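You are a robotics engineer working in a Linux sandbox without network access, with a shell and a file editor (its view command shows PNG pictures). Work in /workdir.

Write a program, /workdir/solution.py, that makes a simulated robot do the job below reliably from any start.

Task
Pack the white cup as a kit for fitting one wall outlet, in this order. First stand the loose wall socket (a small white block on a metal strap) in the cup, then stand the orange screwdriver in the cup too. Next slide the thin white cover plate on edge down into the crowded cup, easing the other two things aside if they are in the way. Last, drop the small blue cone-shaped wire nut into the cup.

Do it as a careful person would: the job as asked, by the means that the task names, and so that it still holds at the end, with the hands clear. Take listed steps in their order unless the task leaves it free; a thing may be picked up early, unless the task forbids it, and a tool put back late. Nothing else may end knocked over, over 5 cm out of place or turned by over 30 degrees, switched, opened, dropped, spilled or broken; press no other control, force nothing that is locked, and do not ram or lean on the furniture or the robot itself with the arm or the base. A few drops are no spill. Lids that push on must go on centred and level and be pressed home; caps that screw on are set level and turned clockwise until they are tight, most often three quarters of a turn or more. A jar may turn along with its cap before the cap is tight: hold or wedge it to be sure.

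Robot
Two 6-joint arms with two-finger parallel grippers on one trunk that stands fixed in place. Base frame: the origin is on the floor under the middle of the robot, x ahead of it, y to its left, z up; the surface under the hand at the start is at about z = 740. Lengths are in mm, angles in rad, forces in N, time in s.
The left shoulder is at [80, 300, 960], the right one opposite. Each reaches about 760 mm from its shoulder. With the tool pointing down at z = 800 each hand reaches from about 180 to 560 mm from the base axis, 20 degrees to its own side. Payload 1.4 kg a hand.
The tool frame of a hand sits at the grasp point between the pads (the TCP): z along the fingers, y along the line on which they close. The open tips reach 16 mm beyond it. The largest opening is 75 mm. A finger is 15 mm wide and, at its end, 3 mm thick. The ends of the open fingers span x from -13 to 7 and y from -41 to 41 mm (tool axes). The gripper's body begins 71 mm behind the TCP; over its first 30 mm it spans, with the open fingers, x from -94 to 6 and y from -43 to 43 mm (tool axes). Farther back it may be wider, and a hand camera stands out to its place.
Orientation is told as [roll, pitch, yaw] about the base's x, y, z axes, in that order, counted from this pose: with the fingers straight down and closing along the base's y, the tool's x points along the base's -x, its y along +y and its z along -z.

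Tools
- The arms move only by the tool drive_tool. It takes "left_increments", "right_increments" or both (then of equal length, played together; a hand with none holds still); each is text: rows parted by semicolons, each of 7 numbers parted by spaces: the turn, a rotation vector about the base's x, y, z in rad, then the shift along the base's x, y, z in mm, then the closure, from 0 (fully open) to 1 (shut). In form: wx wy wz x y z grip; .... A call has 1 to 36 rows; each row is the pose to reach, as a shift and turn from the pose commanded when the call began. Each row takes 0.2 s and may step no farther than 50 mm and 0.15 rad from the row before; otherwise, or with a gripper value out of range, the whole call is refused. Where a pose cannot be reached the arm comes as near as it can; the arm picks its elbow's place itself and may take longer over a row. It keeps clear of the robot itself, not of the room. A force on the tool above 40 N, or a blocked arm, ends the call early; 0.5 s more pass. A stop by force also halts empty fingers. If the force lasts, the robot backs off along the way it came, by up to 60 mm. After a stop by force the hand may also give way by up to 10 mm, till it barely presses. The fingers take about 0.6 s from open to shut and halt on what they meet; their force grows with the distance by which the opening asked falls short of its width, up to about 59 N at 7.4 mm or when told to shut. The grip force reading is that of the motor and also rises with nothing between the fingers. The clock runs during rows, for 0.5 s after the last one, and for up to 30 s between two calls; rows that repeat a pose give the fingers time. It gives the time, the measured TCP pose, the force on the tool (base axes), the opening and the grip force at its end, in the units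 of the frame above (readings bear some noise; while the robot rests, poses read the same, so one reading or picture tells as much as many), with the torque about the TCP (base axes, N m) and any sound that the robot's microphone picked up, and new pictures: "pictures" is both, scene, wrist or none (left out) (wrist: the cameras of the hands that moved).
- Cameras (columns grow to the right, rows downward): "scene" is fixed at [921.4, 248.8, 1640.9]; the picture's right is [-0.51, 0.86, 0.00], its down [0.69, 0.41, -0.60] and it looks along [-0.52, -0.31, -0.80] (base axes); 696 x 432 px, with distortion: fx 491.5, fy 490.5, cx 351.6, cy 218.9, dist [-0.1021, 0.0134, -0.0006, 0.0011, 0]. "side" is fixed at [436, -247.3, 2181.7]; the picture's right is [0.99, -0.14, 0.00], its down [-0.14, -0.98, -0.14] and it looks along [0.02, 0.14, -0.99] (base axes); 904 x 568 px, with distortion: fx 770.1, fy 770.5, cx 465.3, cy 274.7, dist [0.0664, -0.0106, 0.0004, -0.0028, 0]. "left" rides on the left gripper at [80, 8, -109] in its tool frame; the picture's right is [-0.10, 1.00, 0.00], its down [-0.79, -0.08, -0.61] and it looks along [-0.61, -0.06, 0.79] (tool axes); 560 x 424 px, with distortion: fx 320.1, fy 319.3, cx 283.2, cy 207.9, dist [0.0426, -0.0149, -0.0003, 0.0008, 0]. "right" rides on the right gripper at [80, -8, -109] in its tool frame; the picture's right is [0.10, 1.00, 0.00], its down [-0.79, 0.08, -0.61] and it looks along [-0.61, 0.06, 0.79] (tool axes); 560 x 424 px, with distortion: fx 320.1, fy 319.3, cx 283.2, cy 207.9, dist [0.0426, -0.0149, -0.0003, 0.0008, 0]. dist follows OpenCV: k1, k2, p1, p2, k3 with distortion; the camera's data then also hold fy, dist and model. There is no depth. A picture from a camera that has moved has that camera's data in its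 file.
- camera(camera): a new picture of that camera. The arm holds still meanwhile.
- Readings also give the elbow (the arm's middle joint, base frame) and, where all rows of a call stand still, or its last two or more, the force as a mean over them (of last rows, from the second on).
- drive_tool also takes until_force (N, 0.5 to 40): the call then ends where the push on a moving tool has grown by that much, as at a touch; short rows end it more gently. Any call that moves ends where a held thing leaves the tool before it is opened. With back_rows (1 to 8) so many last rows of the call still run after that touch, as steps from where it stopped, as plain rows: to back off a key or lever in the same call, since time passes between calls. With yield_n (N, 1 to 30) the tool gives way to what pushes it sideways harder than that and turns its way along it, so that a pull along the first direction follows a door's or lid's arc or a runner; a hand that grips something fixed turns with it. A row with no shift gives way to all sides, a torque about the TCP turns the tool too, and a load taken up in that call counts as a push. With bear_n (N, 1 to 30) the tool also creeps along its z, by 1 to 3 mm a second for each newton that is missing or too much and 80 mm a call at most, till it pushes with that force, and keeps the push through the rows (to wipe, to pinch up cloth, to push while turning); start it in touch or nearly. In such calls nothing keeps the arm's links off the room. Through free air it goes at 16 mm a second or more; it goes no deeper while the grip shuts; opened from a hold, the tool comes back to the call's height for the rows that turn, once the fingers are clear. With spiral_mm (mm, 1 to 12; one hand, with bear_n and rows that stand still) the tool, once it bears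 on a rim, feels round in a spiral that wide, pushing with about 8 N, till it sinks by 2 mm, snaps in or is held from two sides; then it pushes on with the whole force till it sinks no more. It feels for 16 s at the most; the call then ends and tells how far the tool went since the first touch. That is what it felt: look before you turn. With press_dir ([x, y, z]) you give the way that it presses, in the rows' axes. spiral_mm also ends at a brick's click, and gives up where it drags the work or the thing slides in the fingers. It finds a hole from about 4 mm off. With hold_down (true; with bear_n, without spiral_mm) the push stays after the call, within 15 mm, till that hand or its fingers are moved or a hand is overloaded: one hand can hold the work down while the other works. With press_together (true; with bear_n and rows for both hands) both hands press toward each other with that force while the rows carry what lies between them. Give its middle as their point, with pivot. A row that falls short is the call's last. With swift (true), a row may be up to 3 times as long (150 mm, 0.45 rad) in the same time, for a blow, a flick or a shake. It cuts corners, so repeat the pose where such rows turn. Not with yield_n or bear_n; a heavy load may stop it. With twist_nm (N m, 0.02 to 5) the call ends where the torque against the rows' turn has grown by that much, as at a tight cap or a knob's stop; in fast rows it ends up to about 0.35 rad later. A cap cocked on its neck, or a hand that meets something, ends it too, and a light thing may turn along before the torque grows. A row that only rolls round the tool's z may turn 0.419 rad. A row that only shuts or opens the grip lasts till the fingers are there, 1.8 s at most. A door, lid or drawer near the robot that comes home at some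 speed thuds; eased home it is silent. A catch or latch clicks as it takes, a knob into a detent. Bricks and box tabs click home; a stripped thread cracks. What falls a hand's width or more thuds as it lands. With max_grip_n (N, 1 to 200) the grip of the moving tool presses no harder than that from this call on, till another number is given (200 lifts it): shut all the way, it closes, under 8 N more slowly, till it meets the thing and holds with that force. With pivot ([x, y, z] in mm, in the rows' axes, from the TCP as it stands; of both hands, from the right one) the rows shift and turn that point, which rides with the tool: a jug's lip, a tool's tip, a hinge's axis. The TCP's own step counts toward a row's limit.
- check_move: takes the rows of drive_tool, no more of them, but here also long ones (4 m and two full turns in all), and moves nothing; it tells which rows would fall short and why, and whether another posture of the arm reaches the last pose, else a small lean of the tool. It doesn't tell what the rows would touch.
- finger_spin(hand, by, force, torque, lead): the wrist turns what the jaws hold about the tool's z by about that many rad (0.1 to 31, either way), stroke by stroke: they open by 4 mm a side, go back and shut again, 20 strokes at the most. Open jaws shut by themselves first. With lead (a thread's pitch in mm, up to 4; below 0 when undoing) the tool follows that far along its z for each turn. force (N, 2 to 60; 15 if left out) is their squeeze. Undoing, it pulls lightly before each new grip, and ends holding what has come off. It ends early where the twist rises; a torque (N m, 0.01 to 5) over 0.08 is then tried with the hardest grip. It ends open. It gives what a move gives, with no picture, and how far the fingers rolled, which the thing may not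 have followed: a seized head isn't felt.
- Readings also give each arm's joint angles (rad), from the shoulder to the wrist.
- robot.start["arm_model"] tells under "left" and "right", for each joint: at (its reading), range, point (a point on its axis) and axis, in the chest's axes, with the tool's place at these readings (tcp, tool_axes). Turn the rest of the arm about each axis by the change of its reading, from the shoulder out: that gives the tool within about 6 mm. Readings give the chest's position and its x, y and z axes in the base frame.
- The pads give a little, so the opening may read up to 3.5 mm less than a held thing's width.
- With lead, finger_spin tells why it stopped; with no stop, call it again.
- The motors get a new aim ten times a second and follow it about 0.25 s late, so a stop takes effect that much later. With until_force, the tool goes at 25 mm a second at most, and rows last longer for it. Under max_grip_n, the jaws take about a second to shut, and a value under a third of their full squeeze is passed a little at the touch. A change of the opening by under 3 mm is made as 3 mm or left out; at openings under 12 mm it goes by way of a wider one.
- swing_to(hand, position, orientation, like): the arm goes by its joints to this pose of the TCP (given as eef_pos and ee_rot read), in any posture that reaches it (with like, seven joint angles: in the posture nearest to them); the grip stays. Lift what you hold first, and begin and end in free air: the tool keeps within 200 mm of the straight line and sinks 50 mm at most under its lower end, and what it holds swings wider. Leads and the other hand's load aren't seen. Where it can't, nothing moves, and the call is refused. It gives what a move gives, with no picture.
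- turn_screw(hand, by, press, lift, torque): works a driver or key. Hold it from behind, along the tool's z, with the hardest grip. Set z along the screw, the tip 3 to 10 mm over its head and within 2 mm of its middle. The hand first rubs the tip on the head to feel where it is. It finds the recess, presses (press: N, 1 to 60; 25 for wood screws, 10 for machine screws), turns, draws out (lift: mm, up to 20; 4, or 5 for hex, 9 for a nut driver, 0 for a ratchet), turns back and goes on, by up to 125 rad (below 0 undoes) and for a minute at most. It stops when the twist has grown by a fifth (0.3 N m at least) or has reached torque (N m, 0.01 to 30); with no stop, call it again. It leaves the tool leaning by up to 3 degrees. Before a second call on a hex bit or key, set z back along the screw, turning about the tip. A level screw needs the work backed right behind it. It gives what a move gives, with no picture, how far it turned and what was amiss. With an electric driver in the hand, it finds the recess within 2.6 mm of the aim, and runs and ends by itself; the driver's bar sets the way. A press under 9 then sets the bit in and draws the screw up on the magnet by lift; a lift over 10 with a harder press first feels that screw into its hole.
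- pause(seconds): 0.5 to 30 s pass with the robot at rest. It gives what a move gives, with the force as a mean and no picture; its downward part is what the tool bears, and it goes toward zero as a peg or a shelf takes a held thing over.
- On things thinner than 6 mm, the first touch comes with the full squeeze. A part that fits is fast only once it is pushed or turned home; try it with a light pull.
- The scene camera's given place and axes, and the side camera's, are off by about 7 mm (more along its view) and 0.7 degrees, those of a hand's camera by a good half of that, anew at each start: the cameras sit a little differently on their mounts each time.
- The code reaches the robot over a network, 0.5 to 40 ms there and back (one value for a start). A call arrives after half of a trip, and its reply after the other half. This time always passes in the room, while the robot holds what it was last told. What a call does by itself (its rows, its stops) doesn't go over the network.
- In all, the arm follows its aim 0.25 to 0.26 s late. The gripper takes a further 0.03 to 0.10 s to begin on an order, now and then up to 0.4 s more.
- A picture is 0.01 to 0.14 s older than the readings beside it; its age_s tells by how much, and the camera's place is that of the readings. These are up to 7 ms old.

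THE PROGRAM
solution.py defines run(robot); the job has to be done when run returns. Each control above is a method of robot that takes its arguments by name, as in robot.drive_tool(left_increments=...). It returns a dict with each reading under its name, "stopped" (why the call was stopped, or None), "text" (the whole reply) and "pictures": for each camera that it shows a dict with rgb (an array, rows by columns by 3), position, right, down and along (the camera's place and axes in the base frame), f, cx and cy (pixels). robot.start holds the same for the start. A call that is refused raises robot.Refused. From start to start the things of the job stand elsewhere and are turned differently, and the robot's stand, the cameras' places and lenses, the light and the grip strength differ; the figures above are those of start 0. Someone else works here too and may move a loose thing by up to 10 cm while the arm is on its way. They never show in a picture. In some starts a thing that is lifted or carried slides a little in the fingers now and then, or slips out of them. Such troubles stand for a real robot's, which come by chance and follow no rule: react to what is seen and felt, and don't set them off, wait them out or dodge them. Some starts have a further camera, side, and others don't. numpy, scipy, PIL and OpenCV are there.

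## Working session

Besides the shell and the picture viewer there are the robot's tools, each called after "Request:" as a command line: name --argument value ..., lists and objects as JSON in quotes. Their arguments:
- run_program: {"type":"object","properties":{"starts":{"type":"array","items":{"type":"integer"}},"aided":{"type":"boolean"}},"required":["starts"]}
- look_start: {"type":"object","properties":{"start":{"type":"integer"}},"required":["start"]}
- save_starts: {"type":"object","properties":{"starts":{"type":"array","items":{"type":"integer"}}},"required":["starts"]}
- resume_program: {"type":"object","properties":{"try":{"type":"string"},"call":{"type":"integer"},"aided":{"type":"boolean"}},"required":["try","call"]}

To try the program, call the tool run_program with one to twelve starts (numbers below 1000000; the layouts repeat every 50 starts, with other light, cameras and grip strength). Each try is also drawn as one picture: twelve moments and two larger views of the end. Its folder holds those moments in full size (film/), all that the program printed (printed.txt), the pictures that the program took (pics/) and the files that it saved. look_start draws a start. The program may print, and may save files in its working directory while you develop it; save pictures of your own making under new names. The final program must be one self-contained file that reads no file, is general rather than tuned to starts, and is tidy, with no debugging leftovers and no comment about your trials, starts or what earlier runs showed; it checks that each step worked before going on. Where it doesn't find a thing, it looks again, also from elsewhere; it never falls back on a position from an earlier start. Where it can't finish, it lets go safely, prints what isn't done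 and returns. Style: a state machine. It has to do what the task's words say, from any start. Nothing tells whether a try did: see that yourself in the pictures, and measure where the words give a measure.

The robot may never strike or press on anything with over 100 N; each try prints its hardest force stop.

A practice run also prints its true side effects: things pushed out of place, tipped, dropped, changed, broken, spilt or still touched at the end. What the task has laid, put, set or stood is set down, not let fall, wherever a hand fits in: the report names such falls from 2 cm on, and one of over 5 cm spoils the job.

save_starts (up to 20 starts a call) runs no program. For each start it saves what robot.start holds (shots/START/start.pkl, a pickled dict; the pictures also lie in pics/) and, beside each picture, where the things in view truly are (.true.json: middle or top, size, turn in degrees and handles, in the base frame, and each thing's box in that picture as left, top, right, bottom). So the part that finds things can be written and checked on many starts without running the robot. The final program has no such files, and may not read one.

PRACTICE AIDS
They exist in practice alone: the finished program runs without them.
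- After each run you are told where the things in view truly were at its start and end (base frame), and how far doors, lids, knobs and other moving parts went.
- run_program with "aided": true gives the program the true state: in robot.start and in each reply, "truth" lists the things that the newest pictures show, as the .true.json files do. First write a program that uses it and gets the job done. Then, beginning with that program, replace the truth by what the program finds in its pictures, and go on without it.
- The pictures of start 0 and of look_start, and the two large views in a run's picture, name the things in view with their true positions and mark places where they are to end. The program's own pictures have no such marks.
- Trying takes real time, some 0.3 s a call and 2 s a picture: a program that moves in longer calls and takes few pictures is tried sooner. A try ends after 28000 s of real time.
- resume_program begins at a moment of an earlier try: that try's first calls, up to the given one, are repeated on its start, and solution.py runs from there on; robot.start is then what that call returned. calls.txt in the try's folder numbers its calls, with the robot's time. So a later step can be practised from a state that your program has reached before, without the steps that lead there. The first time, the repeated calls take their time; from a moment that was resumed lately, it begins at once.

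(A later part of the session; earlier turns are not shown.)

```bash
cd /workdir; cat dev/src/01_geometry.py dev/src/02_shapes.py
```

```text
"""Pack a cup with a wall socket, a screwdriver, a cover plate and a wire nut.

Things are found by fitting their outlines to the camera pictures. Each fit also refines a model
of the arm's own errors, so that the hands go where the things truly are. The left hand packs the
cup; the right hand fetches the screwdriver and hands it over. The socket and the screwdriver are
leant against the cup's far wall, the plate goes down across the middle, and the nut drops into
the near half. The job is a state machine (class Job). Lengths are in mm, angles in rad.
"""
import itertools
import math
import re

import cv2
import numpy as np

TABLE = 740.0
RIM = TABLE + 110.0
FLOOR = TABLE + 4.0
UP = np.array([0.0, 0.0, 1.0])
DEG = math.pi / 180
SIDES = {'left': 1, 'right': -1}


class Trouble(Exception):
    """A step did not work."""


# ------------------------------------------------------------------------------------ geometry

def turn(vector):
    return cv2.Rodrigues(np.array(vector, float))[0]


def turn_vector(rotation):
    return cv2.Rodrigues(np.array(rotation, float))[0].ravel()


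def about_x(angle):
    return turn([angle, 0, 0])


def about_y(angle):
    return turn([0, angle, 0])


def about_z(angle):
    return turn([0, 0, angle])


def norm(vector):
    return float(np.linalg.norm(vector))


def heading(angle):
    return np.array([math.cos(angle), math.sin(angle), 0.0])


def bearing(vector):
    return math.atan2(vector[1], vector[0])


def lattice(xs, ys, zs):
    return np.array(list(itertools.product(xs, ys, zs)), float)


def skew(v):
    return np.array([[0, -v[2], v[1]], [v[2], 0, -v[0]], [-v[1], v[0], 0]])


class Pose:
    """A place p and axes R (as columns). A twist is a shift and a turn about p, in outer axes."""

    def __init__(self, p=(0, 0, 0), R=np.eye(3)):
        self.p = np.array(p, float)
        self.R = np.array(R, float)

    def __matmul__(self, other):
        if isinstance(other, Pose):
            return Pose(self.p + self.R @ other.p, self.R @ other.R)
        return np.asarray(other, float) @ self.R.T + self.p

    def __add__(self, shift):
        return Pose(self.p + shift, self.R)

    def __sub__(self, shift):
        return Pose(self.p - shift, self.R)

    def inverse(self):
        return Pose(-self.p @ self.R, self.R.T)

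    def twisted(self, twist):
        return Pose(self.p + twist[:3], turn(twist[3:]) @ self.R)

    def twist_to(self, other):
        return np.r_[other.p - self.p, turn_vector(other.R @ self.R.T)]

    def turned_about(self, point, rotation):
        return Pose(point + rotation @ (self.p - point), rotation @ self.R)


def line(start, end, step, angle):
    """Even steps from one pose to another, none over this length and angle."""
    twist = start.twist_to(end)
    count = max(1, math.ceil(max(norm(twist[:3]) / step, norm(twist[3:]) / angle)))
    return [start.twisted(twist * k / count) for k in range(1, count + 1)]


def carry_twist(origin, point):
    """The matrix that restates a twist about origin as one about point."""
    matrix = np.eye(6)
    matrix[:3, 3:] = -skew(point - origin)
    return matrix


FINGERS_DOWN = np.diag([-1.0, 1.0, -1.0])


def tool_axes(yaw, pitch=0.0):
    """Fingers that close level, pitched from straight down toward the heading yaw."""
    return about_z(yaw) @ about_y(-pitch) @ FINGERS_DOWN


# ---------------------------------------------------------------------------------- kinematics

JOINT_RANGE = np.array([[-2.583, 3.019], [-1.536, 2.059], [0.035, 3.054],
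                        [-1.536, 1.536], [0.035, 3.107], [-2.059, 2.059]])
UPPER_ARM = 264.0
FOREARM = math.hypot(245, 60)
FOREARM_BEND = math.atan2(60, 245)
SQUARE_POSTURE = np.array([0, 0, math.pi / 2, 0, math.pi / 2, 0])
SQUARE_AXES = np.array([[0.0, 0, 1], [0, 1, 0], [-1, 0, 0]])


def shoulder(side):
    return np.array([60.0, 300.0 * SIDES[side], 919.0])


def outward(side, point):
    """The heading from an arm's first joint to a point."""
    return bearing(point - shoulder(side))


def forward(side, joints):
    """The tool's pose at these joint angles, with each joint's place and axis."""
    s = SIDES[side]
    points = np.array([[60, 0, 919], [80, 0, 960], [80, 0, 1224], [325, 0, 1284], [399, 0, 1284],
                       [434.3, 0, 1284], [565.3, 0, 1240]]) + [0, 300 * s, 0]
    axes = np.array([[0, 0, -s], [0, 1, 0], [0, 1, 0], [0, 1, 0], [0, 0, -s], [-s, 0, 0]], float)
    tool = SQUARE_AXES
    for i, change in enumerate(joints - SQUARE_POSTURE):
        rotation = turn(axes[i] * change)
        points[i + 1:] = (points[i + 1:] - points[i]) @ rotation.T + points[i]
        axes[i + 1:] = axes[i + 1:] @ rotation.T
        tool = rotation @ tool
    return Pose(points[6], tool), points[:6], axes


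def inverse(side, pose):
    """Joint angles for a pose, and their least distance from a limit (below 0: out of reach)."""
    s = SIDES[side]
    wrist = pose @ [-44, 0, -166.3] - shoulder(side)
    azimuth = bearing(wrist)
    local = about_z(-azimuth) @ pose.R
    pitch = math.atan2(-local[2, 2], local[0, 2])
    yaw = math.asin(max(-1.0, min(1.0, local[1, 2])))
    out = math.hypot(wrist[0], wrist[1]) - 20 - 74 * math.cos(pitch)
    up = wrist[2] - 41 + 74 * math.sin(pitch)
    cosine = (out * out + up * up - UPPER_ARM ** 2 - FOREARM ** 2) / (2 * UPPER_ARM * FOREARM)
    elbow = math.acos(max(-1.0, min(1.0, cosine)))
    lift = math.atan2(up, out) + math.atan2(FOREARM * math.sin(elbow),
                                            UPPER_ARM + FOREARM * math.cos(elbow))
    bend = math.remainder(pitch + lift - elbow - FOREARM_BEND, 2 * math.pi)
    rest = (about_y(pitch) @ about_z(yaw) @ SQUARE_AXES).T @ local
    joints = np.array([-s * azimuth, math.pi / 2 - lift, elbow + FOREARM_BEND, bend,
                       math.pi / 2 - s * yaw, -s * bearing(rest[:, 0])])
    if abs(cosine) > 1:
        return joints, 1 - abs(cosine)
    return joints, min(elbow / 2, (joints - JOINT_RANGE[:, 0]).min(),
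                       (JOINT_RANGE[:, 1] - joints).min())


def jacobian(tool, points, axes):
    return np.vstack([np.cross(axes, tool.p - points).T, axes.T])


def droop(tool, points, axes):
    """How far each joint gives under the arm's weight, up to a common factor."""
    weights = [((points[1] + points[2]) / 2, 1.2), ((points[2] + points[3]) / 2, 1.0),
               (points[4], 0.45), (points[5], 0.35), (tool @ [-20, 0, -70], 0.7)]
    torques = [sum(np.cross(at - points[j], -UP * mass) for at, mass in weights[j - 1:]) @ axes[j]
               for j in range(1, 6)]
    return np.r_[0, torques] * [0, 1, 1, 4, 4, 4] * 0.00981 * DEG


# -------------------------------------------------------------------------------------- shapes
# An outline is an array of rows: point (3), tangent (3), sign, plane. The sign tells whether the
# picture's plane is higher to the left of the tangent (1) or to its right (-1), or how likely so.
# A long thing's x runs along it, toward the end that goes down into the cup.

LIGHT, WARMTH, GREEN = range(3)


def stroke(start, end, count, sign, plane=LIGHT):
    start, end = np.array(start, float), np.array(end, float)
    points = start + np.outer((np.arange(count) + 0.5) / count, end - start)
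    tangent = (end - start) / norm(end - start)
    return np.c_[points, np.tile([*tangent, sign, plane], (count, 1))]


def arc(centre, radius, start, end, count, sign, plane=LIGHT):
    angles = start + (end - start) * (np.arange(count) + 0.5) / count
    cos, sin, zero = np.cos(angles), np.sin(angles), np.zeros(count)
    return np.c_[np.c_[cos, sin, zero] * radius + centre, -sin, cos, zero, zero + sign, zero + plane]


def placed(outline, pose):
    return np.c_[pose @ outline[:, :3], outline[:, 3:6] @ pose.R.T, outline[:, 6:]]


def rounded_box(centre, length, width, radius, sign, spacing):
    parts = []
    for k in range(4):
        a, b = (length / 2, width / 2) if k % 2 == 0 else (width / 2, length / 2)
        side = stroke([a, radius - b, 0], [a, b - radius, 0],
                      max(2, round(2 * (b - radius) / spacing)), sign)
        corner = arc([a - radius, b - radius, 0], radius, 0, math.pi / 2,
                     int(1.5 * radius / spacing), sign)
        parts.append(placed(np.vstack([side, corner]), Pose(centre, about_z(k * math.pi / 2))))
    return np.vstack(parts)


def flanks(low, high, eye, count, sign, plane=LIGHT):
    """Both flanks of a cone about z, given as (z, radius) at its ends, as the eye sees them."""
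    parts = []
    for s in (1, -1):
        angle = bearing(eye) + s * math.acos(min(1.0, low[1] / norm(eye[:2])))
        ends = [heading(angle) * radius + UP * z for z, radius in (low, high)]
        parts.append(stroke(*ends[::s], count, sign, plane))
    return np.vstack(parts)


def collar(z, radius, eye, count, sign, plane=LIGHT):
    """The part of a circle about z that faces the eye; its left is toward +z."""
    return arc(UP * z, radius, bearing(eye) - 1.0, bearing(eye) + 1.0, count, sign, plane)


def dome(z, radius, eye, start, end, count):
    """A part of the edge of an orange ball on z; angles count from the side toward -z."""
    sight = (eye - UP * z) / norm(eye - UP * z)
    across = np.cross(UP, sight) / norm(np.cross(UP, sight))
    return placed(arc([0, 0, 0], radius, start, end, count, 1, WARMTH),
                  Pose(UP * z, np.c_[np.cross(across, sight), across, sight]))


Z_ALONG_X = Pose(R=about_y(math.pi / 2))
PLATE_EDGES = np.vstack([rounded_box([0, 0, 0.7], 114, 70, 3, 1, 5.5)]
                        + [rounded_box([x, 0, 1.5], 27, 32, 10, -1, 5) for x in (-19.5, 19.5)])
SOCKET_FACES = np.vstack([rounded_box([x, 0, 11.3], 27.7, 32.6, 3, 1, 3.5) for x in (-19.3, 19.3)])
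SOCKET_STRAP = np.vstack([stroke([38 * s, y, 7.2], [51 * s, y, 7.2], 3, 0)
                          for s in (1, -1) for y in (9, -9)]
                         + [stroke([x, -8, 7.2], [x, 8, 7.2], 4, 0) for x in (52, -52)])
CUP_RIM = np.vstack([arc([0, 0, 0], 41.0, 0, 2 * math.pi, 40, -0.6),
                     arc([0, 0, 0], 49.0, 0, 2 * math.pi, 40, 0.4)])


def plate_outline(eye):
    return PLATE_EDGES


def socket_outline(eye):
    return np.vstack([SOCKET_FACES, SOCKET_STRAP])


def cup_outline(eye):
    return np.vstack([CUP_RIM, flanks((-104, 39.8), (-20, 43.6), eye, 12, 0),
                      collar(-5.7, 49.0, eye, 12, 0), collar(-110, 39.0, eye, 8, 0)])


def driver_outline(eye):
    eye = Z_ALONG_X.inverse() @ eye
    return placed(np.vstack([
        dome(-86.5, 15.8, eye, -0.7, 0.7, 5), flanks((-94, 15.2), (-87, 16.4), eye, 2, 1, WARMTH),
        collar(-86, 16.3, eye, 6, -1, WARMTH), flanks((-83, 16.4), (-52, 16.4), eye, 8, -1),
        flanks((-50, 16.3), (-25, 13.4), eye, 7, -1), collar(-22, 13.0, eye, 6, 1, WARMTH),
        flanks((-18, 12.4), (-5, 13.3), eye, 4, 1, WARMTH), dome(-7, 13.5, eye, 1.75, 2.45, 3),
        dome(-7, 13.5, eye, -2.45, -1.75, 3), flanks((12, 2.8), (85, 2.8), eye, 6, 0),
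        flanks((90, 2.8), (99, 2.6), eye, 3, -1)]), Z_ALONG_X)


def finger_outline(opening):
    parts = []
    for s in (1, -1):
        tip, knee, root, inner_tip, inner_root = np.array(
            [[7.5, 1.6, 12.5], [7.8, 6.1, -14], [8, 23, -56], [-4.2, -0.7, 12], [-46, 0.5, -35]]
        ) * [1, s, 1] + [0, s * opening / 2, 0]
        parts += [stroke(tip, knee, 8, s), stroke(knee, root, 14, s),
                  stroke(inner_tip, inner_root, 14, -s)]
    return np.vstack(parts)


def gripper_hulls(opening):
    """Convex parts that together cover what a hand's camera sees of its own gripper."""
    finger = np.array([[8, 1.6, 14], [8, 6, -14], [8, 25, -56], [8, 25, -70], [-60, 0, -50],
                       [-4, -0.6, 13], [7, -0.2, 14]])
    rail = np.array([[x, y, z] for x, z in ((8, -62), (-50, -56), (8, -100)) for y in (-60, 60)])
    return [rail] + [finger * [1, s, 1] + [0, s * opening / 2, 0] for s in (1, -1)]


class Shape:
    """What is known of a thing: its outline, how it rests, and how much room it takes."""

    def __init__(self, outline, height, half, proof, pattern=None, repeat=None):
        self.outline = outline      # as seen from a point in the thing's own axes
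        self.height = height        # of its origin when it rests on the table
        self.half = np.array(half)  # half its length and width, and its top over the table
        self.proof = proof          # the least score of a sighting that is believed
        self.pattern = pattern      # the level part of the outline, to search by
        self.repeat = repeat        # the turn after which it looks the same


SHAPES = {
    'cup': Shape(cup_outline, RIM, (49, 49, 110), 0.45, CUP_RIM, 1e-3),
    'socket': Shape(socket_outline, TABLE + 12.3, (52, 19, 25), 0.58, SOCKET_FACES, math.pi),
    'plate': Shape(plate_outline, TABLE + 3, (57, 35, 6), 0.56, PLATE_EDGES, math.pi),
    'screwdriver': Shape(driver_outline, TABLE + 15, (102, 17, 32), 0.55, repeat=2 * math.pi),
    'nut': Shape(None, TABLE + 11, (12, 12, 25), 0.4),
}


class Clutter:
    """A thing to keep off: its colour, the corners of what has that colour, and its bulk."""

    def __init__(self, colour, corners, yaws, bulk):
        self.colour, self.corners, self.yaws = colour, corners, yaws
        self.bulk = bulk            # parts, as half length, half width, border and height


CLUTTER = {
    'laser level': Clutter('green', np.vstack([lattice((-51, 51), (-29, 29), (12,)),
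                                               lattice((-45, 45), (-24, 24), (93,))]),
                           np.arange(0, 180, 45) * DEG,
                           [(47, 24, 6, 96), (30, 30, 9, 60), (54, 29, 6, 14), (8, 0, 14, 108)]),
    'tape': Clutter('red', np.vstack([arc(UP * z, 50, 0, 2 * math.pi, 16, 0)[:, :3]
                                      for z in (0, 30)]), (0,), [(0, 0, 51, 31)]),
}
```

```bash
cd /workdir; cat dev/src/03_vision.py dev/src/04_bench.py
```

```text
# -------------------------------------------------------------------------------------- vision

BENCH = np.array([[200.0, -520.0], [800.0, 700.0]])
CELL = 2.0
FAINT_SLOPE = 0.012
FAINT_NEAR = 0.04       # seen from close by, mere shading is as steep as this
SIZE_DOUBT = 0.006


def sample(image, pixels):
    pixels = np.atleast_2d(pixels).astype(np.float32)
    flat = pixels.reshape(-1, pixels.shape[-2], 2)
    values = cv2.remap(image, flat[..., 0], flat[..., 1], cv2.INTER_LINEAR)
    return values.reshape(pixels.shape[:-1] + image.shape[2:])


def slopes(plane):
    return np.dstack([cv2.Sobel(plane, cv2.CV_32F, 1, 0), cv2.Sobel(plane, cv2.CV_32F, 0, 1)]) / 8


def directions(slope, faint=FAINT_SLOPE):
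    return slope / (np.hypot(slope[..., :1], slope[..., 1:]) + np.float32(faint))


def camera_pose(picture):
    u, _, v = np.linalg.svd(np.array([picture['right'], picture['down'], picture['along']]).T)
    return Pose(picture['position'], u @ v)


class Camera:
    """A camera's lens and pose, and the part of its picture that nothing known hides."""

    def __init__(self, picture, pose):
        self.pose = pose
        self.focal = np.array([picture['f'], picture.get('fy', picture['f'])])
        self.middle = np.array([picture['cx'], picture['cy']])
        self.lens = np.array(picture.get('dist', np.zeros(5)), float)
        self.clear = np.zeros(picture['rgb'].shape[:2], np.float32)
        self.clear[3:-3, 3:-3] = 1

    def project(self, points):
        local = (points - self.pose.p) @ self.pose.R
        depth = np.maximum(local[..., 2], 1.0)
        x, y = np.clip(local[..., 0] / depth, -1.3, 1.3), np.clip(local[..., 1] / depth, -1.3, 1.3)
        k1, k2, p1, p2 = self.lens[:4]
        rr = x * x + y * y
        scale = 1 + k1 * rr + k2 * rr * rr
        return np.stack([x * scale + 2 * p1 * x * y + p2 * (rr + 2 * x * x),
                         y * scale + 2 * p2 * x * y + p1 * (rr + 2 * y * y)],
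                        -1) * self.focal + self.middle

    def ray(self, pixel):
        flat = cv2.undistortPoints(((np.array(pixel, float) - self.middle) / self.focal)
                                   .reshape(1, 1, 2), np.eye(3), self.lens).ravel()
        return self.pose.R @ [*flat, 1]

    def on_level(self, pixel, height):
        ray = self.ray(pixel)
        return self.pose.p + ray * (height - self.pose.p[2]) / min(ray[2], -1e-3)

    def shows(self, points):
        return sample(self.clear, self.project(np.atleast_2d(points))) > 0.9

    def blind(self, points):
        """Leave out the part of the picture that lies behind these points' hull."""
        hull = cv2.convexHull(self.project(points).astype(np.int32))
        cv2.fillConvexPoly(self.clear, hull, 0)
        cv2.polylines(self.clear, [hull], True, 0, 7)


class View(Camera):
    """A picture, as planes of lightness and colour with their slopes."""

    def __init__(self, picture, pose, faint=FAINT_SLOPE):
        super().__init__(picture, pose)
        self.faint = faint
        logs = np.log(cv2.GaussianBlur(picture['rgb'].astype(np.float32), (0, 0), 0.9) + 12)
        red, green, blue = logs.transpose(2, 0, 1)
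        self.planes = np.dstack([logs.mean(2), red - blue, green - (red + blue) / 2])
        self.planes -= np.median(self.planes, axis=(0, 1))
        self.slopes = np.dstack([slopes(self.planes[..., LIGHT]),
                                 slopes(cv2.GaussianBlur(self.planes[..., WARMTH], (0, 0), 0.8))])
        self.fields = {}

    def edges(self, outline):
        """Where an outline falls in the picture, and the normals to its left."""
        pixels = self.project(outline[:, :3])
        along = self.project(outline[:, :3] + outline[:, 3:6]) - pixels
        along /= np.linalg.norm(along, axis=1, keepdims=True) + 1e-9
        return pixels, np.c_[along[:, 1], -along[:, 0]]

    def agreement(self, outline, pixels, normals, field=None):
        """The picture's slope across an outline, with the sign that the outline expects."""
        slope = sample(self.slopes if field is None else field, pixels)
        slope = np.where(outline[:, 7:8] == LIGHT, slope[..., :2], slope[..., 2:])
        across = slope[..., 0] * normals[:, 0] + slope[..., 1] * normals[:, 1]
        along = slope[..., 0] * normals[:, 1] - slope[..., 1] * normals[:, 0]
        sign = outline[:, 6]
        return sign * across + (1 - np.abs(sign)) * (np.abs(across) - np.abs(along))

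    def field(self, blur):
        """The slopes, each scaled to nearly unit length unless it is faint."""
        if blur not in self.fields:
            slope = cv2.GaussianBlur(self.slopes, (0, 0), blur) if blur else self.slopes
            faint = self.faint / (1 + blur)
            both = np.dstack([directions(slope[..., :2], faint),
                              directions(slope[..., 2:], 2 * faint)])
            self.fields[blur] = both * self.clear[..., None]
        return self.fields[blur]


class Sighting:
    """A fitted pose, the covariance of its twist, and how well the picture bears it out."""

    def __init__(self, pose, covariance, score, share):
        self.pose, self.covariance, self.score, self.share = pose, covariance, score, share


def outline_at(view, outline, pose):
    return placed(outline(pose.inverse() @ view.pose.p), pose)


def best_match(view, outline, poses, shifts, blur=1.3):
    """Of some poses, each tried with all these shifts, the one that fits best."""
    scores = []
    for pose in poses:
        rows = outline_at(view, outline, pose)
        pixels = view.project(rows[:, :3] + shifts[:, None])
        agreement = view.agreement(rows, pixels, view.edges(rows)[1], view.field(blur))
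        scores.append(agreement @ (0.7 + 0.3 * np.abs(rows[:, 6])))
    which, where = np.unravel_index(np.argmax(scores), np.shape(scores))
    return poses[which] + shifts[where]


def slide(view, outline, poses, across, along):
    """Of some poses, shifted across and along the line of sight, the one that fits best."""
    sight = poses[0].p - view.pose.p
    steps = max(2, min(10, round(across * view.focal[0] / norm(sight) / 2)))
    axes = [view.pose.R[:, 0] * across, view.pose.R[:, 1] * across, sight / norm(sight) * along]
    grid = np.linspace(-1, 1, 2 * steps + 1)
    return best_match(view, outline, poses, lattice(grid, grid, np.linspace(-1, 1, 7)) @ axes)


def fit(view, outline, guess, spread, reaches=(5, 4, 3, 2.5, 2, 2)):
    """Draw a pose onto the picture's edges; spread is how far (mm, degrees) it may be off."""
    pose, prior = guess, np.diag((np.array(spread) * [1, 1, 1, DEG, DEG, DEG]) ** -2.0)
    for reach in reaches:
        rows = outline_at(view, outline, pose)
        pixels, normals = view.edges(rows)
        offsets = np.arange(-reach, reach + 0.1, 0.25)
        line = pixels + offsets[:, None, None] * normals
        sideways = normals[:, ::-1] * [1.5, -1.5]
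        strength = sum(view.agreement(rows, line + k * sideways, normals) for k in (-1, 0, 1)) / 3
        peaks = np.zeros_like(strength)
        peaks[1:-1] = strength[1:-1] * ((strength[1:-1] >= strength[2:])
                                        & (strength[1:-1] >= strength[:-2]))
        best = (peaks * np.exp(-0.5 * (offsets / reach) ** 2)[:, None]).argmax(0)
        trust = np.clip(peaks[best, np.arange(len(rows))] / 0.02, 0, 1) * view.shows(rows[:, :3])
        trust *= (0.7 + 0.3 * np.abs(rows[:, 6])) * np.where(rows[:, 7] == LIGHT, 1, 0.7)
        pull = np.stack([((view.project(rows[:, :3] + axis * 0.1) - pixels) * normals).sum(1) * 10
                         for axis in np.eye(3)], 1)
        design = np.c_[pull, np.cross(rows[:, :3] - pose.p, pull)]
        step = np.zeros(6)
        for soft in (reach, reach / 2, 0.7, 0.7):
            weights = trust ** 2 / (1 + ((offsets[best] - design @ step) / soft) ** 2) / 0.7 ** 2
            information = design.T * weights @ design + prior
            step = np.linalg.solve(information, design.T @ (weights * offsets[best])
                                   - prior @ guess.twist_to(pose))
        pose = pose.twisted(step)
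    rows = outline_at(view, outline, pose)
    shown = view.shows(rows[:, :3])
    score = view.agreement(rows, *view.edges(rows), view.field(0)).sum() / max(shown.sum(), 20)
    covariance = np.linalg.inv(information)
    covariance[:3, :3] += np.outer(pose.p - view.pose.p, pose.p - view.pose.p) * SIZE_DOUBT ** 2
    return Sighting(pose, covariance, score, shown.mean())


def bench_grid(window, height):
    xs, ys = (np.arange(window[0][k], window[1][k], CELL) for k in (0, 1))
    return np.dstack([*np.meshgrid(xs, ys), np.full((len(ys), len(xs)), height)])


def pattern_guesses(view, shape, window, count):
    """Resting poses at which a level pattern best matches the picture, seen from above."""
    height = shape.height + shape.pattern[:, 2].mean()
    margin = shape.half[0] + 10
    grid = bench_grid(window + [[-margin], [margin]], height)
    pixels = view.project(grid)
    clear = cv2.erode(sample(view.clear, pixels), np.ones((3, 3)))
    fineness = view.focal[0] * CELL / max(view.pose.p[2] - height, 60.0)
    light = cv2.GaussianBlur(view.planes[..., LIGHT], (0, 0), max(0.3, fineness / 2))
    field = directions(slopes(cv2.GaussianBlur(sample(light, pixels), (0, 0), 0.7)))
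    field = cv2.GaussianBlur(field * clear[..., None], (0, 0), 0.9)
    half = int(margin / CELL)
    best, best_yaw = np.full(clear.shape, -1.0), np.zeros(clear.shape)
    for yaw in np.arange(0, shape.repeat, 7.5 * DEG):
        rows = placed(shape.pattern, Pose(R=about_z(yaw)))
        kernel = np.zeros((2 * half + 1, 2 * half + 1, 2), np.float32)
        cells = np.round(rows[:, :2] / CELL).astype(int) + half
        np.add.at(kernel, (cells[:, 1], cells[:, 0]), np.c_[-rows[:, 4], rows[:, 3]] * rows[:, 6:7])
        score = sum(cv2.filter2D(field[..., k], -1, kernel[..., k]) for k in (0, 1)) / len(rows)
        best_yaw[score > best] = yaw
        best = np.maximum(best, score)
    best[~inside(grid, window)] = -1
    guesses = []
    for _ in range(count):
        row, column = np.unravel_index(best.argmax(), best.shape)
        guesses.append(Pose([*grid[row, column, :2], shape.height], about_z(best_yaw[row, column])))
        best[max(0, row - 5):row + 6, max(0, column - 5):column + 6] = -1
    return guesses


def inside(points, window):
    return ((points[..., :2] >= window[0]) & (points[..., :2] <= window[1])).all(-1)


COLOURS = {
    'orange': lambda warmth, green: (warmth > 0.5) & (green > -0.2) & (green < 0.04),
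    'blue': lambda warmth, green: (warmth < -0.27) & (green < 0.04),
    'red': lambda warmth, green: (warmth > 0.45) & (green < -0.24),
    'green': lambda warmth, green: green > 0.3,
}


def blobs(view, colour, height, window=BENCH):
    """Patches of a colour, each as its place at this height, its area in mm2 and its pixels."""
    mask = COLOURS[colour](view.planes[..., WARMTH], view.planes[..., GREEN]) & (view.clear > 0)
    mask = cv2.morphologyEx(mask.astype(np.uint8), cv2.MORPH_CLOSE, np.ones((3, 3)))
    count, labels, stats, middles = cv2.connectedComponentsWithStats(mask)
    found = []
    for k in range(1, count):
        place = view.on_level(middles[k], height)
        if stats[k, 4] >= 6 and inside(place, window):
            scale = (place - view.pose.p) @ view.pose.R[:, 2] / view.focal[0]
            found.append((place, stats[k, 4] * scale ** 2, np.argwhere(labels == k)[:, ::-1]))
    return found


def driver_guesses(view, shape, window):
    """Poses that put the screwdriver's neck on an orange patch and its grip on a dark bar."""
    bar = np.array([[[x, y, 0] for x in range(-68, -20, 6)] for y in (0, 26, -26)], float)
    ranked = []
    for neck, area, _ in blobs(view, 'orange', shape.height + 2, window):
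        if 60 < area < 1300:
            poses = [Pose([*neck[:2], shape.height], about_z(yaw))
                     for yaw in np.arange(0, 360, 3) * DEG]
            pixels = view.project(np.array([pose @ bar for pose in poses]))
            light, clear = sample(view.planes, pixels)[..., LIGHT], sample(view.clear, pixels)
            contrast = (light[:, 1:] - light[:, :1]) * clear[:, 1:] * clear[:, :1]
            darkness = np.tanh(2 * contrast).mean((1, 2))
            darkness = sum(np.roll(darkness, k) for k in range(-2, 3))
            for _ in range(2):
                k = darkness.argmax()
                ranked.append((darkness[k], poses[k] @ Pose([8, 0, 0])))
                darkness[np.arange(k - 10, k + 11) % len(poses)] = -9
    return [pose for dark, pose in sorted(ranked, key=lambda item: -item[0])[:5] if dark > 0.5]


def nut_sightings(view, shape, window):
    sightings = []
    for place, area, pixels in blobs(view, 'blue', shape.height, window):
        scale = (place - view.pose.p) @ view.pose.R[:, 2] / view.focal[0]
        extent = 4 * math.sqrt(np.linalg.eigvalsh(np.cov(pixels.T))[1]) * scale
        if 70 < area < 650 and extent < 45:
            score = 0.9 - 0.4 * abs(math.log(area / 280))
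            covariance = np.diag([scale + 1] * 3 + [1] * 3) ** 2
            covariance[:3, :3] += np.outer(place - view.pose.p, place - view.pose.p)
            sightings.append(Sighting(Pose(place), covariance, score, 1.0))
    return sightings


def home_in(view, shape, guess, across):
    """Fit a resting thing to the picture from a rough guess."""
    along = min(25, max(across, 0.08 * norm(guess.p - view.pose.p)))
    yaws = (0,) if shape.repeat < DEG else (-8, -4, 0, 4, 8)
    guess = slide(view, shape.outline, [Pose(guess.p, about_z(a * DEG) @ guess.R) for a in yaws],
                  across, along)
    guess = slide(view, shape.outline, [guess], 4, along / 3)
    level = fit(view, shape.outline, guess, (10, 10, 5, 1.5, 1.5, 6), (5, 4, 3))
    return fit(view, shape.outline, level.pose, (15, 15, 15, 5, 5, 5), (3, 2, 2))


def find(view, name, window=BENCH, expected=None):
    """Sightings of a thing at rest on the table within a window, the best first."""
    shape = SHAPES[name]
    if name == 'nut':
        sightings = nut_sightings(view, shape, window)
    else:
        guesses = (driver_guesses(view, shape, window) if shape.pattern is None
                   else pattern_guesses(view, shape, window, 4))
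        sightings = [home_in(view, shape, guess, 8) for guess in guesses]
        if expected:
            sightings.append(home_in(view, shape, expected, 18))
    return sorted((s for s in sightings if s.share > 0.45), key=lambda s: -s.score)


def aloft(name):
    """A thing's outline for when it may be seen against any background."""
    def outline(eye):
        rows = SHAPES[name].outline(eye).copy()
        rows[rows[:, 7] == LIGHT, 6] *= 0.3
        return rows
    return outline


def find_in_fingers(view, name, guess, play):
    """Fit a thing between the fingers, in the tool's axes; play is how far it may be to a side."""
    poses = [guess.turned_about(guess @ [(guess.inverse().p)[0], 0, 0],
                                about_y(tip * DEG) @ about_z(swing * DEG))
             for tip in range(-28, 29, 4) for swing in ((0, -4, 4) if play > 2 else (0,))]
    steps = np.arange(-16, 17, 2)
    guess = best_match(view, aloft(name), poses, lattice(steps, steps[abs(steps) <= play], steps), 2)
    return fit(view, aloft(name), guess, (4, 2, 4, 2, 6, 2))


def fit_silhouette(view, pixels, corners, start, yaws):
    """The pose on the table at which a convex body best covers a patch of pixels."""
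    patch = np.zeros(view.clear.shape, np.uint8)
    cv2.fillConvexPoly(patch, cv2.convexHull(pixels.astype(np.int32)), 1)
    patch, clear = patch[::2, ::2], view.clear[::2, ::2] > 0

    def pose(state):
        return Pose([state[0], state[1], TABLE], about_z(state[2]))

    def misfit(state):
        cover = np.zeros(patch.shape, np.uint8)
        hull = cv2.convexHull((view.project(pose(state) @ corners) * 4).astype(np.int32))
        cv2.fillConvexPoly(cover, hull, 1, shift=3)
        return ((cover != patch) & clear).sum() / patch.sum()

    def descend(state):
        for step in (16, 16, 8, 8, 8, 4, 4, 4, 2, 2, 1):
            moves = np.vstack([np.zeros(3), np.eye(3), -np.eye(3)]) * [step, step, step * DEG]
            state = min(state + moves, key=misfit)
        return state

    best = min((descend(np.r_[start[:2], yaw]) for yaw in yaws), key=misfit)
    return pose(best), misfit(best)


def find_clutter(view, name):
    """Where a thing stands that the hands must keep off, if the picture shows it well."""
    kind = CLUTTER[name]
    patches = [blob for blob in blobs(view, kind.colour, TABLE + kind.corners[:, 2].mean(),
                                      BENCH - [[0, 0], [120, 0]]) if blob[1] > 1200]
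    if patches:
        place, _, pixels = max(patches, key=lambda blob: blob[1])
        pose, misfit = fit_silhouette(view, pixels, kind.corners, place, kind.yaws)
        if misfit < 0.6 and view.shows(pose @ kind.corners).mean() > 0.55:
            return Sighting(pose, None, 1 - misfit, 1.0)
    return None


# ------------------------------------------------------------------------- what is known so far

# An arm's errors: six joint offsets, a shift of the whole arm, and how much it droops.
ERROR_MEAN = np.r_[np.zeros(6), 2.0, 0.0, 3.5, 0.06]
ERROR_SPREAD = np.r_[np.array([0.6, 0.7, 0.6, 2.6, 1.8, 2.3]) * DEG, 3.0, 3.0, 3.0, 0.05]
LOOK_NOISE = np.diag([0.9, 0.9, 0.9, 0.3 * DEG, 0.3 * DEG, 0.3 * DEG]) ** 2
HOME_LEVERS = {side: jacobian(*forward(side, inverse(side, Pose([395, 300 * s, 885],
                                                                FINGERS_DOWN))[0]))[:3]
               for side, s in SIDES.items()}


class Bench:
    """A Kalman filter over both arms' errors and the places (x, y, yaw) of the resting things."""

    def __init__(self):
        self.slots = {side: np.arange(10) + 10 * k for k, side in enumerate(SIDES)}
        self.slots.update({name: np.arange(3) + 20 + 3 * k for k, name in enumerate(SHAPES)})
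        self.state = np.r_[ERROR_MEAN, ERROR_MEAN, np.zeros(3 * len(SHAPES))]
        self.covariance = np.diag(np.r_[ERROR_SPREAD, ERROR_SPREAD, np.ones(3 * len(SHAPES))] ** 2)
        self.known = set()
        self.clutter = {}

    def errors(self, side, joints):
        """What the joints' readings lack, and the shift of the whole arm."""
        error = self.state[self.slots[side]]
        return (error[:6] + error[9] * droop(*forward(side, joints)),
                error[6:9] - HOME_LEVERS[side] @ error[:6])

    def true_pose(self, side, read):
        joints = inverse(side, read)[0]
        offsets, shift = self.errors(side, joints)
        return forward(side, joints + offsets)[0] + shift

    def joints_for(self, side, pose):
        """The joint readings that put the tool truly at a pose, and their margin of reach."""
        offsets, shift = self.errors(side, inverse(side, pose)[0])
        joints, margin = inverse(side, pose - shift)
        joints = joints - offsets
        return joints, min(margin + 0.03, (joints - JOINT_RANGE[:, 0]).min(),
                           (JOINT_RANGE[:, 1] - joints).min()) if margin > 0 else margin

    def pose(self, name):
        x, y, yaw = self.state[self.slots[name]]
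        return Pose([x, y, SHAPES[name].height], about_z(yaw))

    def put(self, name, pose, spread=20.0):
        """Take it that a thing lies about here, whatever was known of it."""
        slot = self.slots[name]
        self.state[slot] = *pose.p[:2], bearing(pose.R[:, 0])
        self.covariance[slot, :] = self.covariance[:, slot] = 0
        self.covariance[slot, slot] = np.array([spread, spread, spread / 50]) ** 2
        self.known.add(name)

    def loosen(self, name, spread):
        """Allow that a thing may have been nudged."""
        slot = self.slots[name][:2]
        self.covariance[slot, slot] += spread ** 2

    def observe(self, name, sighting, side, read):
        """Take in a hand camera's sighting. Tells whether it suits a thing at rest on the table."""
        before = self.state.copy(), self.covariance.copy(), set(self.known)
        if name in self.known and self.update(name, sighting, side, read, 30):
            return True
        self.put(name, sighting.pose, 40.0)
        if self.update(name, sighting, side, read, 45):
            return True
        self.state, self.covariance, self.known = before
        return False

    def update(self, name, sighting, side, read, gate):
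        slot, seen = self.slots[name], sighting.pose
        yaw = self.state[slot[2]]
        if SHAPES[name].repeat:
            period = SHAPES[name].repeat
            self.state[slot[2]] += period * round((bearing(seen.R[:, 0]) - yaw) / period)
        tool, points, axes = forward(side, inverse(side, read)[0])
        levers = jacobian(tool, points, axes)
        effect = np.c_[levers, np.eye(6, 3), levers @ droop(tool, points, axes)]
        effect[:3, :6] -= HOME_LEVERS[side]
        carry = carry_twist(tool.p, seen.p)
        design = np.zeros((6, len(self.state)))
        design[:, self.slots[side]] = -carry @ effect
        design[[0, 1, 5], slot] = 1
        surprise = self.pose(name).twist_to(seen)
        noise = 2 * sighting.covariance + carry @ LOOK_NOISE @ carry.T
        expected = design @ self.covariance @ design.T + noise
        misfit = surprise @ np.linalg.solve(expected, surprise)
        if misfit > gate:
            return False
        expected += noise * max(0.0, misfit / 10 - 1)
        gain = self.covariance @ design.T @ np.linalg.inv(expected)
        self.state += gain @ surprise
        self.covariance -= gain @ design @ self.covariance
        self.covariance = (self.covariance + self.covariance.T) / 2
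        return True
```

```bash
cd /workdir; cat dev/src/05_hand.py dev/src/06_plan.py
```

```text
# --------------------------------------------------------------------------------------- hands

FULL_OPENING = 75.0
FRICTION = np.array([0.22, 0.66, 0.33, 0.33, 0.2, 0.23]) * DEG      # how far a joint trails its aim
AIM_RANGE = (JOINT_RANGE[:, 0] + [0.01, 0.01, FOREARM_BEND + 0.06, 0.01, 0.01, 0.01],
             JOINT_RANGE[:, 1] - 0.01)
MAX_SAG = np.array([0.4, 0.8, 0.8, 2.2, 0.6, 0.8]) * DEG


class Load:
    """A thing in a hand, with its pose in the tool's axes and its width between the fingers."""

    def __init__(self, name, pose, width=0.0):
        self.name, self.pose, self.width = name, pose, width

    def corners(self):
        length, width, top = SHAPES[self.name].half
        if self.name == 'screwdriver':
            slices = [(-102, 14, 14), (-50, 17, 17), (5, 13, 13), (55, 3, 3), (102, 3, 3)]
        else:
            slices = [(x * length, width, top / 2) for x in (-1, 0, 1)]
        return self.pose @ [[x, a * y, b * z] for x, y, z in slices for a in (-1, 1) for b in (-1, 1)]


class Hand:
    """One arm. Its methods take and give true poses, by way of the errors found so far."""

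    def __init__(self, robot, side, bench):
        self.robot, self.side, self.bench = robot, side, bench
        self.take_readings(robot.start)
        self.aim = self.read            # the pose last commanded, as the readings would give it
        self.way = np.zeros(6)          # which way each joint last turned
        self.sag = np.zeros(6)          # how far each joint gives under the load
        self.closure = 0.0
        self.load = None
        self.picture = robot.start['pictures'][side]
        self.given_mount = self.read.inverse() @ camera_pose(self.picture)
        self.mount, self.mount_errors = self.given_mount, []
        self.refine_mount(self.picture)

    def take_readings(self, reply):
        roll, pitch, yaw = reply[self.side + '_ee_rot']
        self.read = Pose(reply[self.side + '_eef_pos'],
                         about_z(yaw) @ about_y(pitch) @ about_x(roll) @ FINGERS_DOWN)
        self.opening = reply[self.side + '_opening']

    @property
    def pose(self):
        return self.bench.true_pose(self.side, self.read)

    @property
    def joints(self):
        return inverse(self.side, self.read)[0]

    def margin(self, pose):
        return self.bench.joints_for(self.side, pose)[1]

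    # --- seeing

    def refine_mount(self, picture):
        """Find how the camera truly sits from where it sees the open fingers."""
        view, fingers = View(picture, self.mount), finger_outline(self.opening)
        guess = Pose()
        if len(self.mount_errors) < 3:
            guess = slide(view, lambda eye: fingers, [guess], 11, 10)
        seen = fit(view, lambda eye: fingers, guess, (6, 6, 6, 0.2, 0.2, 0.2))
        if seen.score > 0.65:
            self.mount_errors.append(self.given_mount.twist_to(seen.pose.inverse() @ self.mount))
            self.mount = self.given_mount.twisted(np.median(self.mount_errors, axis=0))

    def shade(self, camera, tool, load=True):
        """Leave out of a picture what the gripper and its load hide."""
        for hull in gripper_hulls(self.opening):
            camera.blind(tool @ hull)
        if load and self.load:
            camera.blind(tool @ self.load.corners())
        return camera

    def shoot(self):
        self.picture = self.robot.camera(camera=self.side)['pictures'][self.side]
        self.read = camera_pose(self.picture) @ self.given_mount.inverse()
        if self.opening > 50 and not self.load and len(self.mount_errors) < 7:
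            self.refine_mount(self.picture)

    def view(self):
        """The last picture, placed in the room."""
        return self.shade(View(self.picture, self.pose @ self.mount), self.pose)

    def own_view(self):
        """The last picture, placed in the tool's axes."""
        return self.shade(View(self.picture, self.mount, FAINT_NEAR), Pose(), load=False)

    # --- moving

    def drive(self, aims, **options):
        """Command these aims, in as many rows as they need."""
        rows = [self.aim]
        for aim in aims:
            rows += line(rows[-1], aim, 45.0, 0.14)
        for first in range(1, len(rows), 36):
            twists = [self.aim.twist_to(row) for row in rows[first:first + 36]]
            text = '; '.join(' '.join('%.4f' % v for v in (*t[3:], *t[:3], self.closure))
                             for t in twists)
            reply = self.robot.drive_tool(**{self.side + '_increments': text}, **options)
            self.take_readings(reply)
            fell_short = re.search(r'as far as the arm can:[^(]*\b%d\b' % len(twists), reply['text'])
            self.aim = self.read if reply['stopped'] or fell_short else self.aim.twisted(twists[-1])
            if self.load and (self.opening < self.load.width / 2
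                              or 'left the tool' in (reply['stopped'] or '')):
                load, self.load = self.load, None
                self.bench.put(load.name, self.pose @ load.pose, 60.0)
                raise Trouble(f'the {load.name} slipped out of the {self.side} hand')
            if reply['stopped']:
                raise Trouble(f'the {self.side} arm was stopped: {reply["stopped"]}')

    def follow(self, poses):
        """Pass through poses, a row each, aiming past each by the joints' friction."""
        at, aims = self.joints, []
        for pose in poses:
            goal = self.bench.joints_for(self.side, pose)[0]
            turning = np.abs(goal - at) > 0.06 * DEG
            self.way = np.where(turning, np.sign(goal - at), self.way)
            at = np.where(turning, goal, at)
            aim = np.clip(goal + self.sag + self.way * FRICTION, *AIM_RANGE)
            aims.append(forward(self.side, aim)[0])
        self.drive(aims)

    def move(self, *poses, step=15.0):
        """Go through poses in straight lines."""
        path = [self.pose]
        for pose in poses:
            path += line(path[-1], pose, step, step / 200)
        self.follow(path[1:])

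    def settle(self, pose, tolerance=1.0, step=15.0):
        """Go to a pose in free air, and lead the aim until the soft joints have come to it."""
        self.move(pose, step=step)
        for _ in range(4):
            miss = self.pose.twist_to(pose)
            if max(norm(miss[:3]), 80 * norm(miss[3:])) <= tolerance:
                return
            error = self.bench.joints_for(self.side, pose)[0] - self.joints
            self.sag += error * np.where(error * self.way > 0, 0.9, 0.4)
            self.sag = np.clip(self.sag, -MAX_SAG, MAX_SAG)
            self.follow([pose])

    def relax(self):
        """Stop pressing on whatever the hand has met."""
        self.way = np.zeros(6)
        self.drive([forward(self.side, self.joints + self.sag)[0]])

    def grip(self, force):
        self.closure = 1.0
        self.drive([self.aim] * 6, max_grip_n=force)

    def open(self, opening=FULL_OPENING):
        self.load, self.closure = None, 1 - opening / FULL_OPENING
        self.drive([self.aim] * 4)
        self.sag = np.zeros(6)


# ------------------------------------------------------------------------------------ planning

MIN_MARGIN = 0.04       # least distance of a joint from its limit
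LOW_CLUTTER = 34.0      # how high unseen things on the table are taken to stand
LIFT = UP * 60


GRIPPER_BODY = np.vstack([lattice((-94, -69, -44, -19, 6), (-43, -15, 15, 43), (-71, -101)),
                          lattice((-76, -44, -12), (-30, 30), (-130, -165)),
                          lattice((-140, -108), (-30, 0, 30), (-135, -195)),
                          lattice((67, 93), (-21, 21), (-105, -135)),
                          lattice((10, 38), (0,), (-118,))])
FINGER = np.array([[7, 0, 16], [-4, 0, 16], [7, 3, 14], [-4, 3, 14], [7.5, 4, 0], [-13, 3, 2],
                   [8, 6, -14], [-28, 5, -15], [8, 14, -35], [-46, 8, -35], [8, 23, -56],
                   [-30, 23, -56], [-60, 23, -56], [-90, 23, -56], [-90, 0, -56], [-66, 0, -45]])


def finger_points(opening):
    return np.vstack([FINGER * [1, s, 1] + [0, s * opening / 2, 0] for s in (1, -1)])


class Block:
    """An upright obstacle whose footprint is a rectangle with a border."""

    def __init__(self, pose, length, width, border, top):
        self.pose, self.half, self.border, self.top = pose, np.array([length, width]), border, top

    def gap(self, points):
        local = np.abs((points - self.pose.p) @ self.pose.R[:, :2]) - self.half
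        level = np.linalg.norm(np.maximum(local, 0), axis=-1) + np.minimum(local.max(-1), 0)
        return np.maximum(level - self.border, points[..., 2] - self.top).min()


CHEST = Block(Pose([0, 0, 0]), 125, 420, 0, 935)


def thing_block(name, pose):
    length, width, top = SHAPES[name].half
    if length == width:
        return Block(pose, 0, 0, length, TABLE + top)
    return Block(pose, length, width, 0, TABLE + top)


def gap(blocks, points):
    return min(block.gap(points) for block in blocks)


def hand_gap(blocks, pose, opening, load=None):
    """How far a gripper and its load are from the obstacles and, near enough, from the table."""
    points = np.vstack([GRIPPER_BODY, finger_points(opening)] + ([load.corners()] if load else []))
    points = pose @ points
    return min(gap(blocks, points), points[:, 2].min() - TABLE - LOW_CLUTTER)


def joint_path(side, stops):
    """Poses along even sweeps of the joints from each stop to the next."""
    joints = [inverse(side, stop)[0] for stop in stops]
    path = []
    for a, b in zip(joints, joints[1:]):
        count = max(2, math.ceil(max(np.abs(b - a) / [0.05, 0.06, 0.08, 0.11, 0.11, 0.12])))
        path += [forward(side, a + (b - a) * k / count)[0] for k in (*range(1, count + 1), count)]
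    return path


def perch(side, point):
    """A high, half-folded pose that faces a point."""
    yaw = outward(side, point)
    return Pose(shoulder(side) + heading(yaw) * 400 + UP * 135, tool_axes(yaw, 40 * DEG))


def route(hand, goal, blocks):
    """The plainest path to a goal that keeps clear of the obstacles, or else the clearest."""
    start, side = hand.pose, hand.side

    def clearance(pose):
        return hand_gap(blocks, pose, hand.opening, hand.load)

    def raised(pose):
        back = -heading(outward(side, pose.p))
        return [[]] + [[pose + shift] for shift in (UP * 60, UP * 40 + back * 70, UP * 130,
                                                    UP * 130 + back * 90)
                       if hand.margin(pose + shift) > 0]

    ways = [first + last for first in raised(start) for last in raised(goal)]
    ways.sort(key=len)
    ways += [way[:1] + [perch(side, start.p), perch(side, goal.p)] + way[1:] for way in ways]
    wanted = min(25.0, clearance(start) - 3, clearance(goal) - 3)
    best = None
    for way in ways:
        path = joint_path(side, [start] + way + [goal])
        least = min(clearance(pose) for pose in path)
        if least >= wanted:
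            return path
        if best is None or least > best[0]:
            best = least, path
    return best[1]


def viewpoints(hand, points, blocks, distance, slopes, azimuths=None):
    """Tool poses from which a hand's camera sees these points, the best first."""
    camera = hand.shade(Camera(hand.picture, hand.mount), Pose())
    target, side, now = points.mean(0), hand.side, hand.joints
    if azimuths is None:
        azimuths = outward(side, target) + np.array([0, -25, 25, -50, 50]) * DEG
    ranked = []
    for (rank, azimuth), slope, pitch, yaw, scale in itertools.product(
            enumerate(azimuths), slopes, range(-40, 70, 10), (-28, 0, 28), (1.0, 1.15, 1.35)):
        if not 35 <= slope + pitch <= 95:
            continue
        eye = target + distance * scale * (UP * math.sin(slope * DEG)
                                           - heading(azimuth) * math.cos(slope * DEG))
        axes = tool_axes(azimuth + yaw * DEG, pitch * DEG)
        pose = Pose(eye - axes @ hand.mount.p, axes)
        local = pose.inverse() @ points
        share = camera.shows(local).mean()
        if share > 0.5:
            joints, margin = inverse(side, pose)
            if margin > 0.06:
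                off_middle = norm(camera.project(local.mean(0)) - camera.middle + [0, 70]) / 300
                ranked.append((3 * share - scale - 0.3 * off_middle - 0.25 * norm(joints - now)
                               - 0.06 * rank, pose))
    for _, pose in sorted(ranked, key=lambda item: -item[0]):
        if hand.margin(pose) > MIN_MARGIN and hand_gap(blocks, pose, hand.opening, hand.load) > 25:
            yield pose


def resting_pose(side):
    """Folded up over the table's edge, where the arm hides nothing from the fixed cameras."""
    yaw = 15 * DEG * SIDES[side]
    return Pose(shoulder(side) + heading(yaw) * 250 + UP * 85, tool_axes(yaw, 25 * DEG))


HALF_TURN = Pose(R=about_z(math.pi))


class Grip:
    """How a thing is taken from the table."""

    def __init__(self, name, places, slants, tips, opening, width, force, either_way=False):
        self.name, self.opening, self.width, self.force = name, opening, width, force
        self.bulk = np.vstack([GRIPPER_BODY, finger_points(opening), finger_points(width)])
        self.grasps = []    # the tool's poses in the thing's axes, the best first
        for along, slant in itertools.product(places, np.array(slants) * DEG):
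            depth = 16 * math.sin(slant) + max(13 * math.cos(slant), -7 * math.cos(slant))
            place = [along, 0, TABLE + tips + depth - SHAPES[name].height]
            axes = about_y(slant - math.pi / 2) @ np.diag([1.0, -1.0, -1.0])
            self.grasps.append(Pose(place, axes))
            if either_way:
                self.grasps.append(Pose(place, HALF_TURN.R @ axes))


# Places are along the thing's x, slants between it and the fingers; tips is the fingertips' height.
PACKING_GRIPS = {
    'socket': Grip('socket', [-48.5], [74, 70, 78, 66], tips=6, opening=45, width=17.5, force=30),
    'screwdriver': Grip('screwdriver', [-62], [79], tips=2.5, opening=56, width=32, force=45),
    'plate': Grip('plate', [-51], [74, 70, 78, 66], tips=0, opening=75, width=69.5, force=30),
    'nut': Grip('nut', [4], [125, 115, 105, 95, 85, 75], tips=4, opening=40, width=14, force=20),
}
SHIFTING_GRIPS = {
    'socket': Grip('socket', [0], [90, 100, 80, 110, 70, 120, 130],
                   tips=3, opening=60, width=33, force=35),
    'screwdriver': Grip('screwdriver', [-7], [90, 100, 80, 110, 120],
                        tips=2.5, opening=48, width=25, force=45, either_way=True),
    'plate': Grip('plate', [0, 42, -42], [90, 100, 80, 110, 120],
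                  tips=0, opening=75, width=69.5, force=30),
}


def ways_round(name, pose):
    """The poses in which a resting thing looks the same."""
    if name == 'nut':
        return [Pose(pose.p, about_z(yaw * DEG)) for yaw in range(0, 360, 15)]
    return [pose] if name == 'screwdriver' else [pose, pose @ HALF_TURN]


def ease(side, tool, grip, blocks):
    """How easily a hand gets down to a grasp: 1 with room to spare, 0 at the limit."""
    reach = inverse(side, tool)[1] / 0.14
    if reach <= 0:
        return reach
    room = gap(blocks, tool @ grip.bulk) / 22
    return min(1.0, reach, room, inverse(side, tool + LIFT)[1] / 0.14)


class Pick:
    """A hand, a grip, and the tool's pose in the axes of the thing turned one way round."""

    def __init__(self, side, grip, thing, grasp, worth):
        self.side, self.grip, self.thing, self.grasp, self.worth = side, grip, thing, grasp, worth


def picks(sides, grip, pose, blocks):
    """The ways to pick a thing up, the best first."""
    found = []
    for side, thing, (rank, grasp) in itertools.product(sides, ways_round(grip.name, pose),
                                                        enumerate(grip.grasps)):
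        tool = thing @ grasp
        worth = ease(side, tool, grip, blocks)
        if worth > 0:
            worth -= 0.15 * rank / len(grip.grasps) + 0.02 * abs(inverse(side, tool)[0][5])
            found.append(Pick(side, grip, thing, grasp, worth))
    return sorted(found, key=lambda pick: -pick.worth)


def footprint(name, pose):
    length, width, _ = SHAPES[name].half
    return pose @ lattice(np.linspace(-length, length, 7), (-width, 0, width), (0,)) * [1, 1, 0]


def plan_shift(name, pose, blocks, near_edge):
    """A pick, and a free spot to put the thing down on from which it can be taken for packing."""
    holds = picks(SIDES, SHIFTING_GRIPS[name], pose, blocks)
    final, best = PACKING_GRIPS[name], (0.0, None, None)
    grasp = final.grasps[0]
    places = lattice(near_edge + np.arange(45, 180, 25), np.arange(-20, 460, 30), (pose.p[2],))
    for place in sorted(places, key=lambda place: norm(place - pose.p)):
        for yaw in np.arange(75, 286, 15) * DEG:
            spot = Pose(place, about_z(outward('left', place) + yaw))
            worth = min(ease('left', spot @ grasp, final, blocks),
                        gap(blocks, footprint(name, spot)) / 35) - norm(place - pose.p) / 2000
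            for hold, end in itertools.product(holds[:10] if worth > best[0] else (),
                                               ways_round(name, spot)):
                both = min(worth, hold.worth,
                           ease(hold.side, end @ hold.grasp, hold.grip, blocks))
                if both > best[0]:
                    best = both, hold, end
    return best


def plan_put_down(hand, blocks, near_edge):
    """The nearest free spot on which a hand can put its load down."""
    load, height = hand.load, SHAPES[hand.load.name].height
    places = lattice(near_edge + np.arange(45, 180, 25), np.arange(-300, 460, 30), (height,))
    for place in sorted(places, key=lambda place: norm(place - hand.pose.p)):
        for yaw, flip in itertools.product(np.arange(0, 360, 20) * DEG, (0, math.pi)):
            spot = Pose(place, about_z(yaw) @ about_x(flip))
            tool = spot @ load.pose.inverse()
            if (tool.R[2, 2] < 0 and gap(blocks, footprint(load.name, spot)) > 25
                    and ease(hand.side, tool, SHIFTING_GRIPS['plate'], blocks) > 0.5):
                return spot
    return None


def meeting(load, grasp):
    """A pose between the arms where the left hand can take a load over from the right hand."""
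    def reach(thing):
        return min(inverse('right', thing @ load.pose.inverse())[1],
                   *(inverse('left', thing @ grasp @ Pose([0, 0, -back]))[1] for back in (0, 70)))

    return max((Pose([x, 0, 1010], about_z(yaw * DEG) @ about_y(tip * DEG) @ about_x(math.pi / 2))
                for x in (380, 400, 420) for tip in range(0, 181, 15) for yaw in (-15, 0, 15)),
               key=reach)
```

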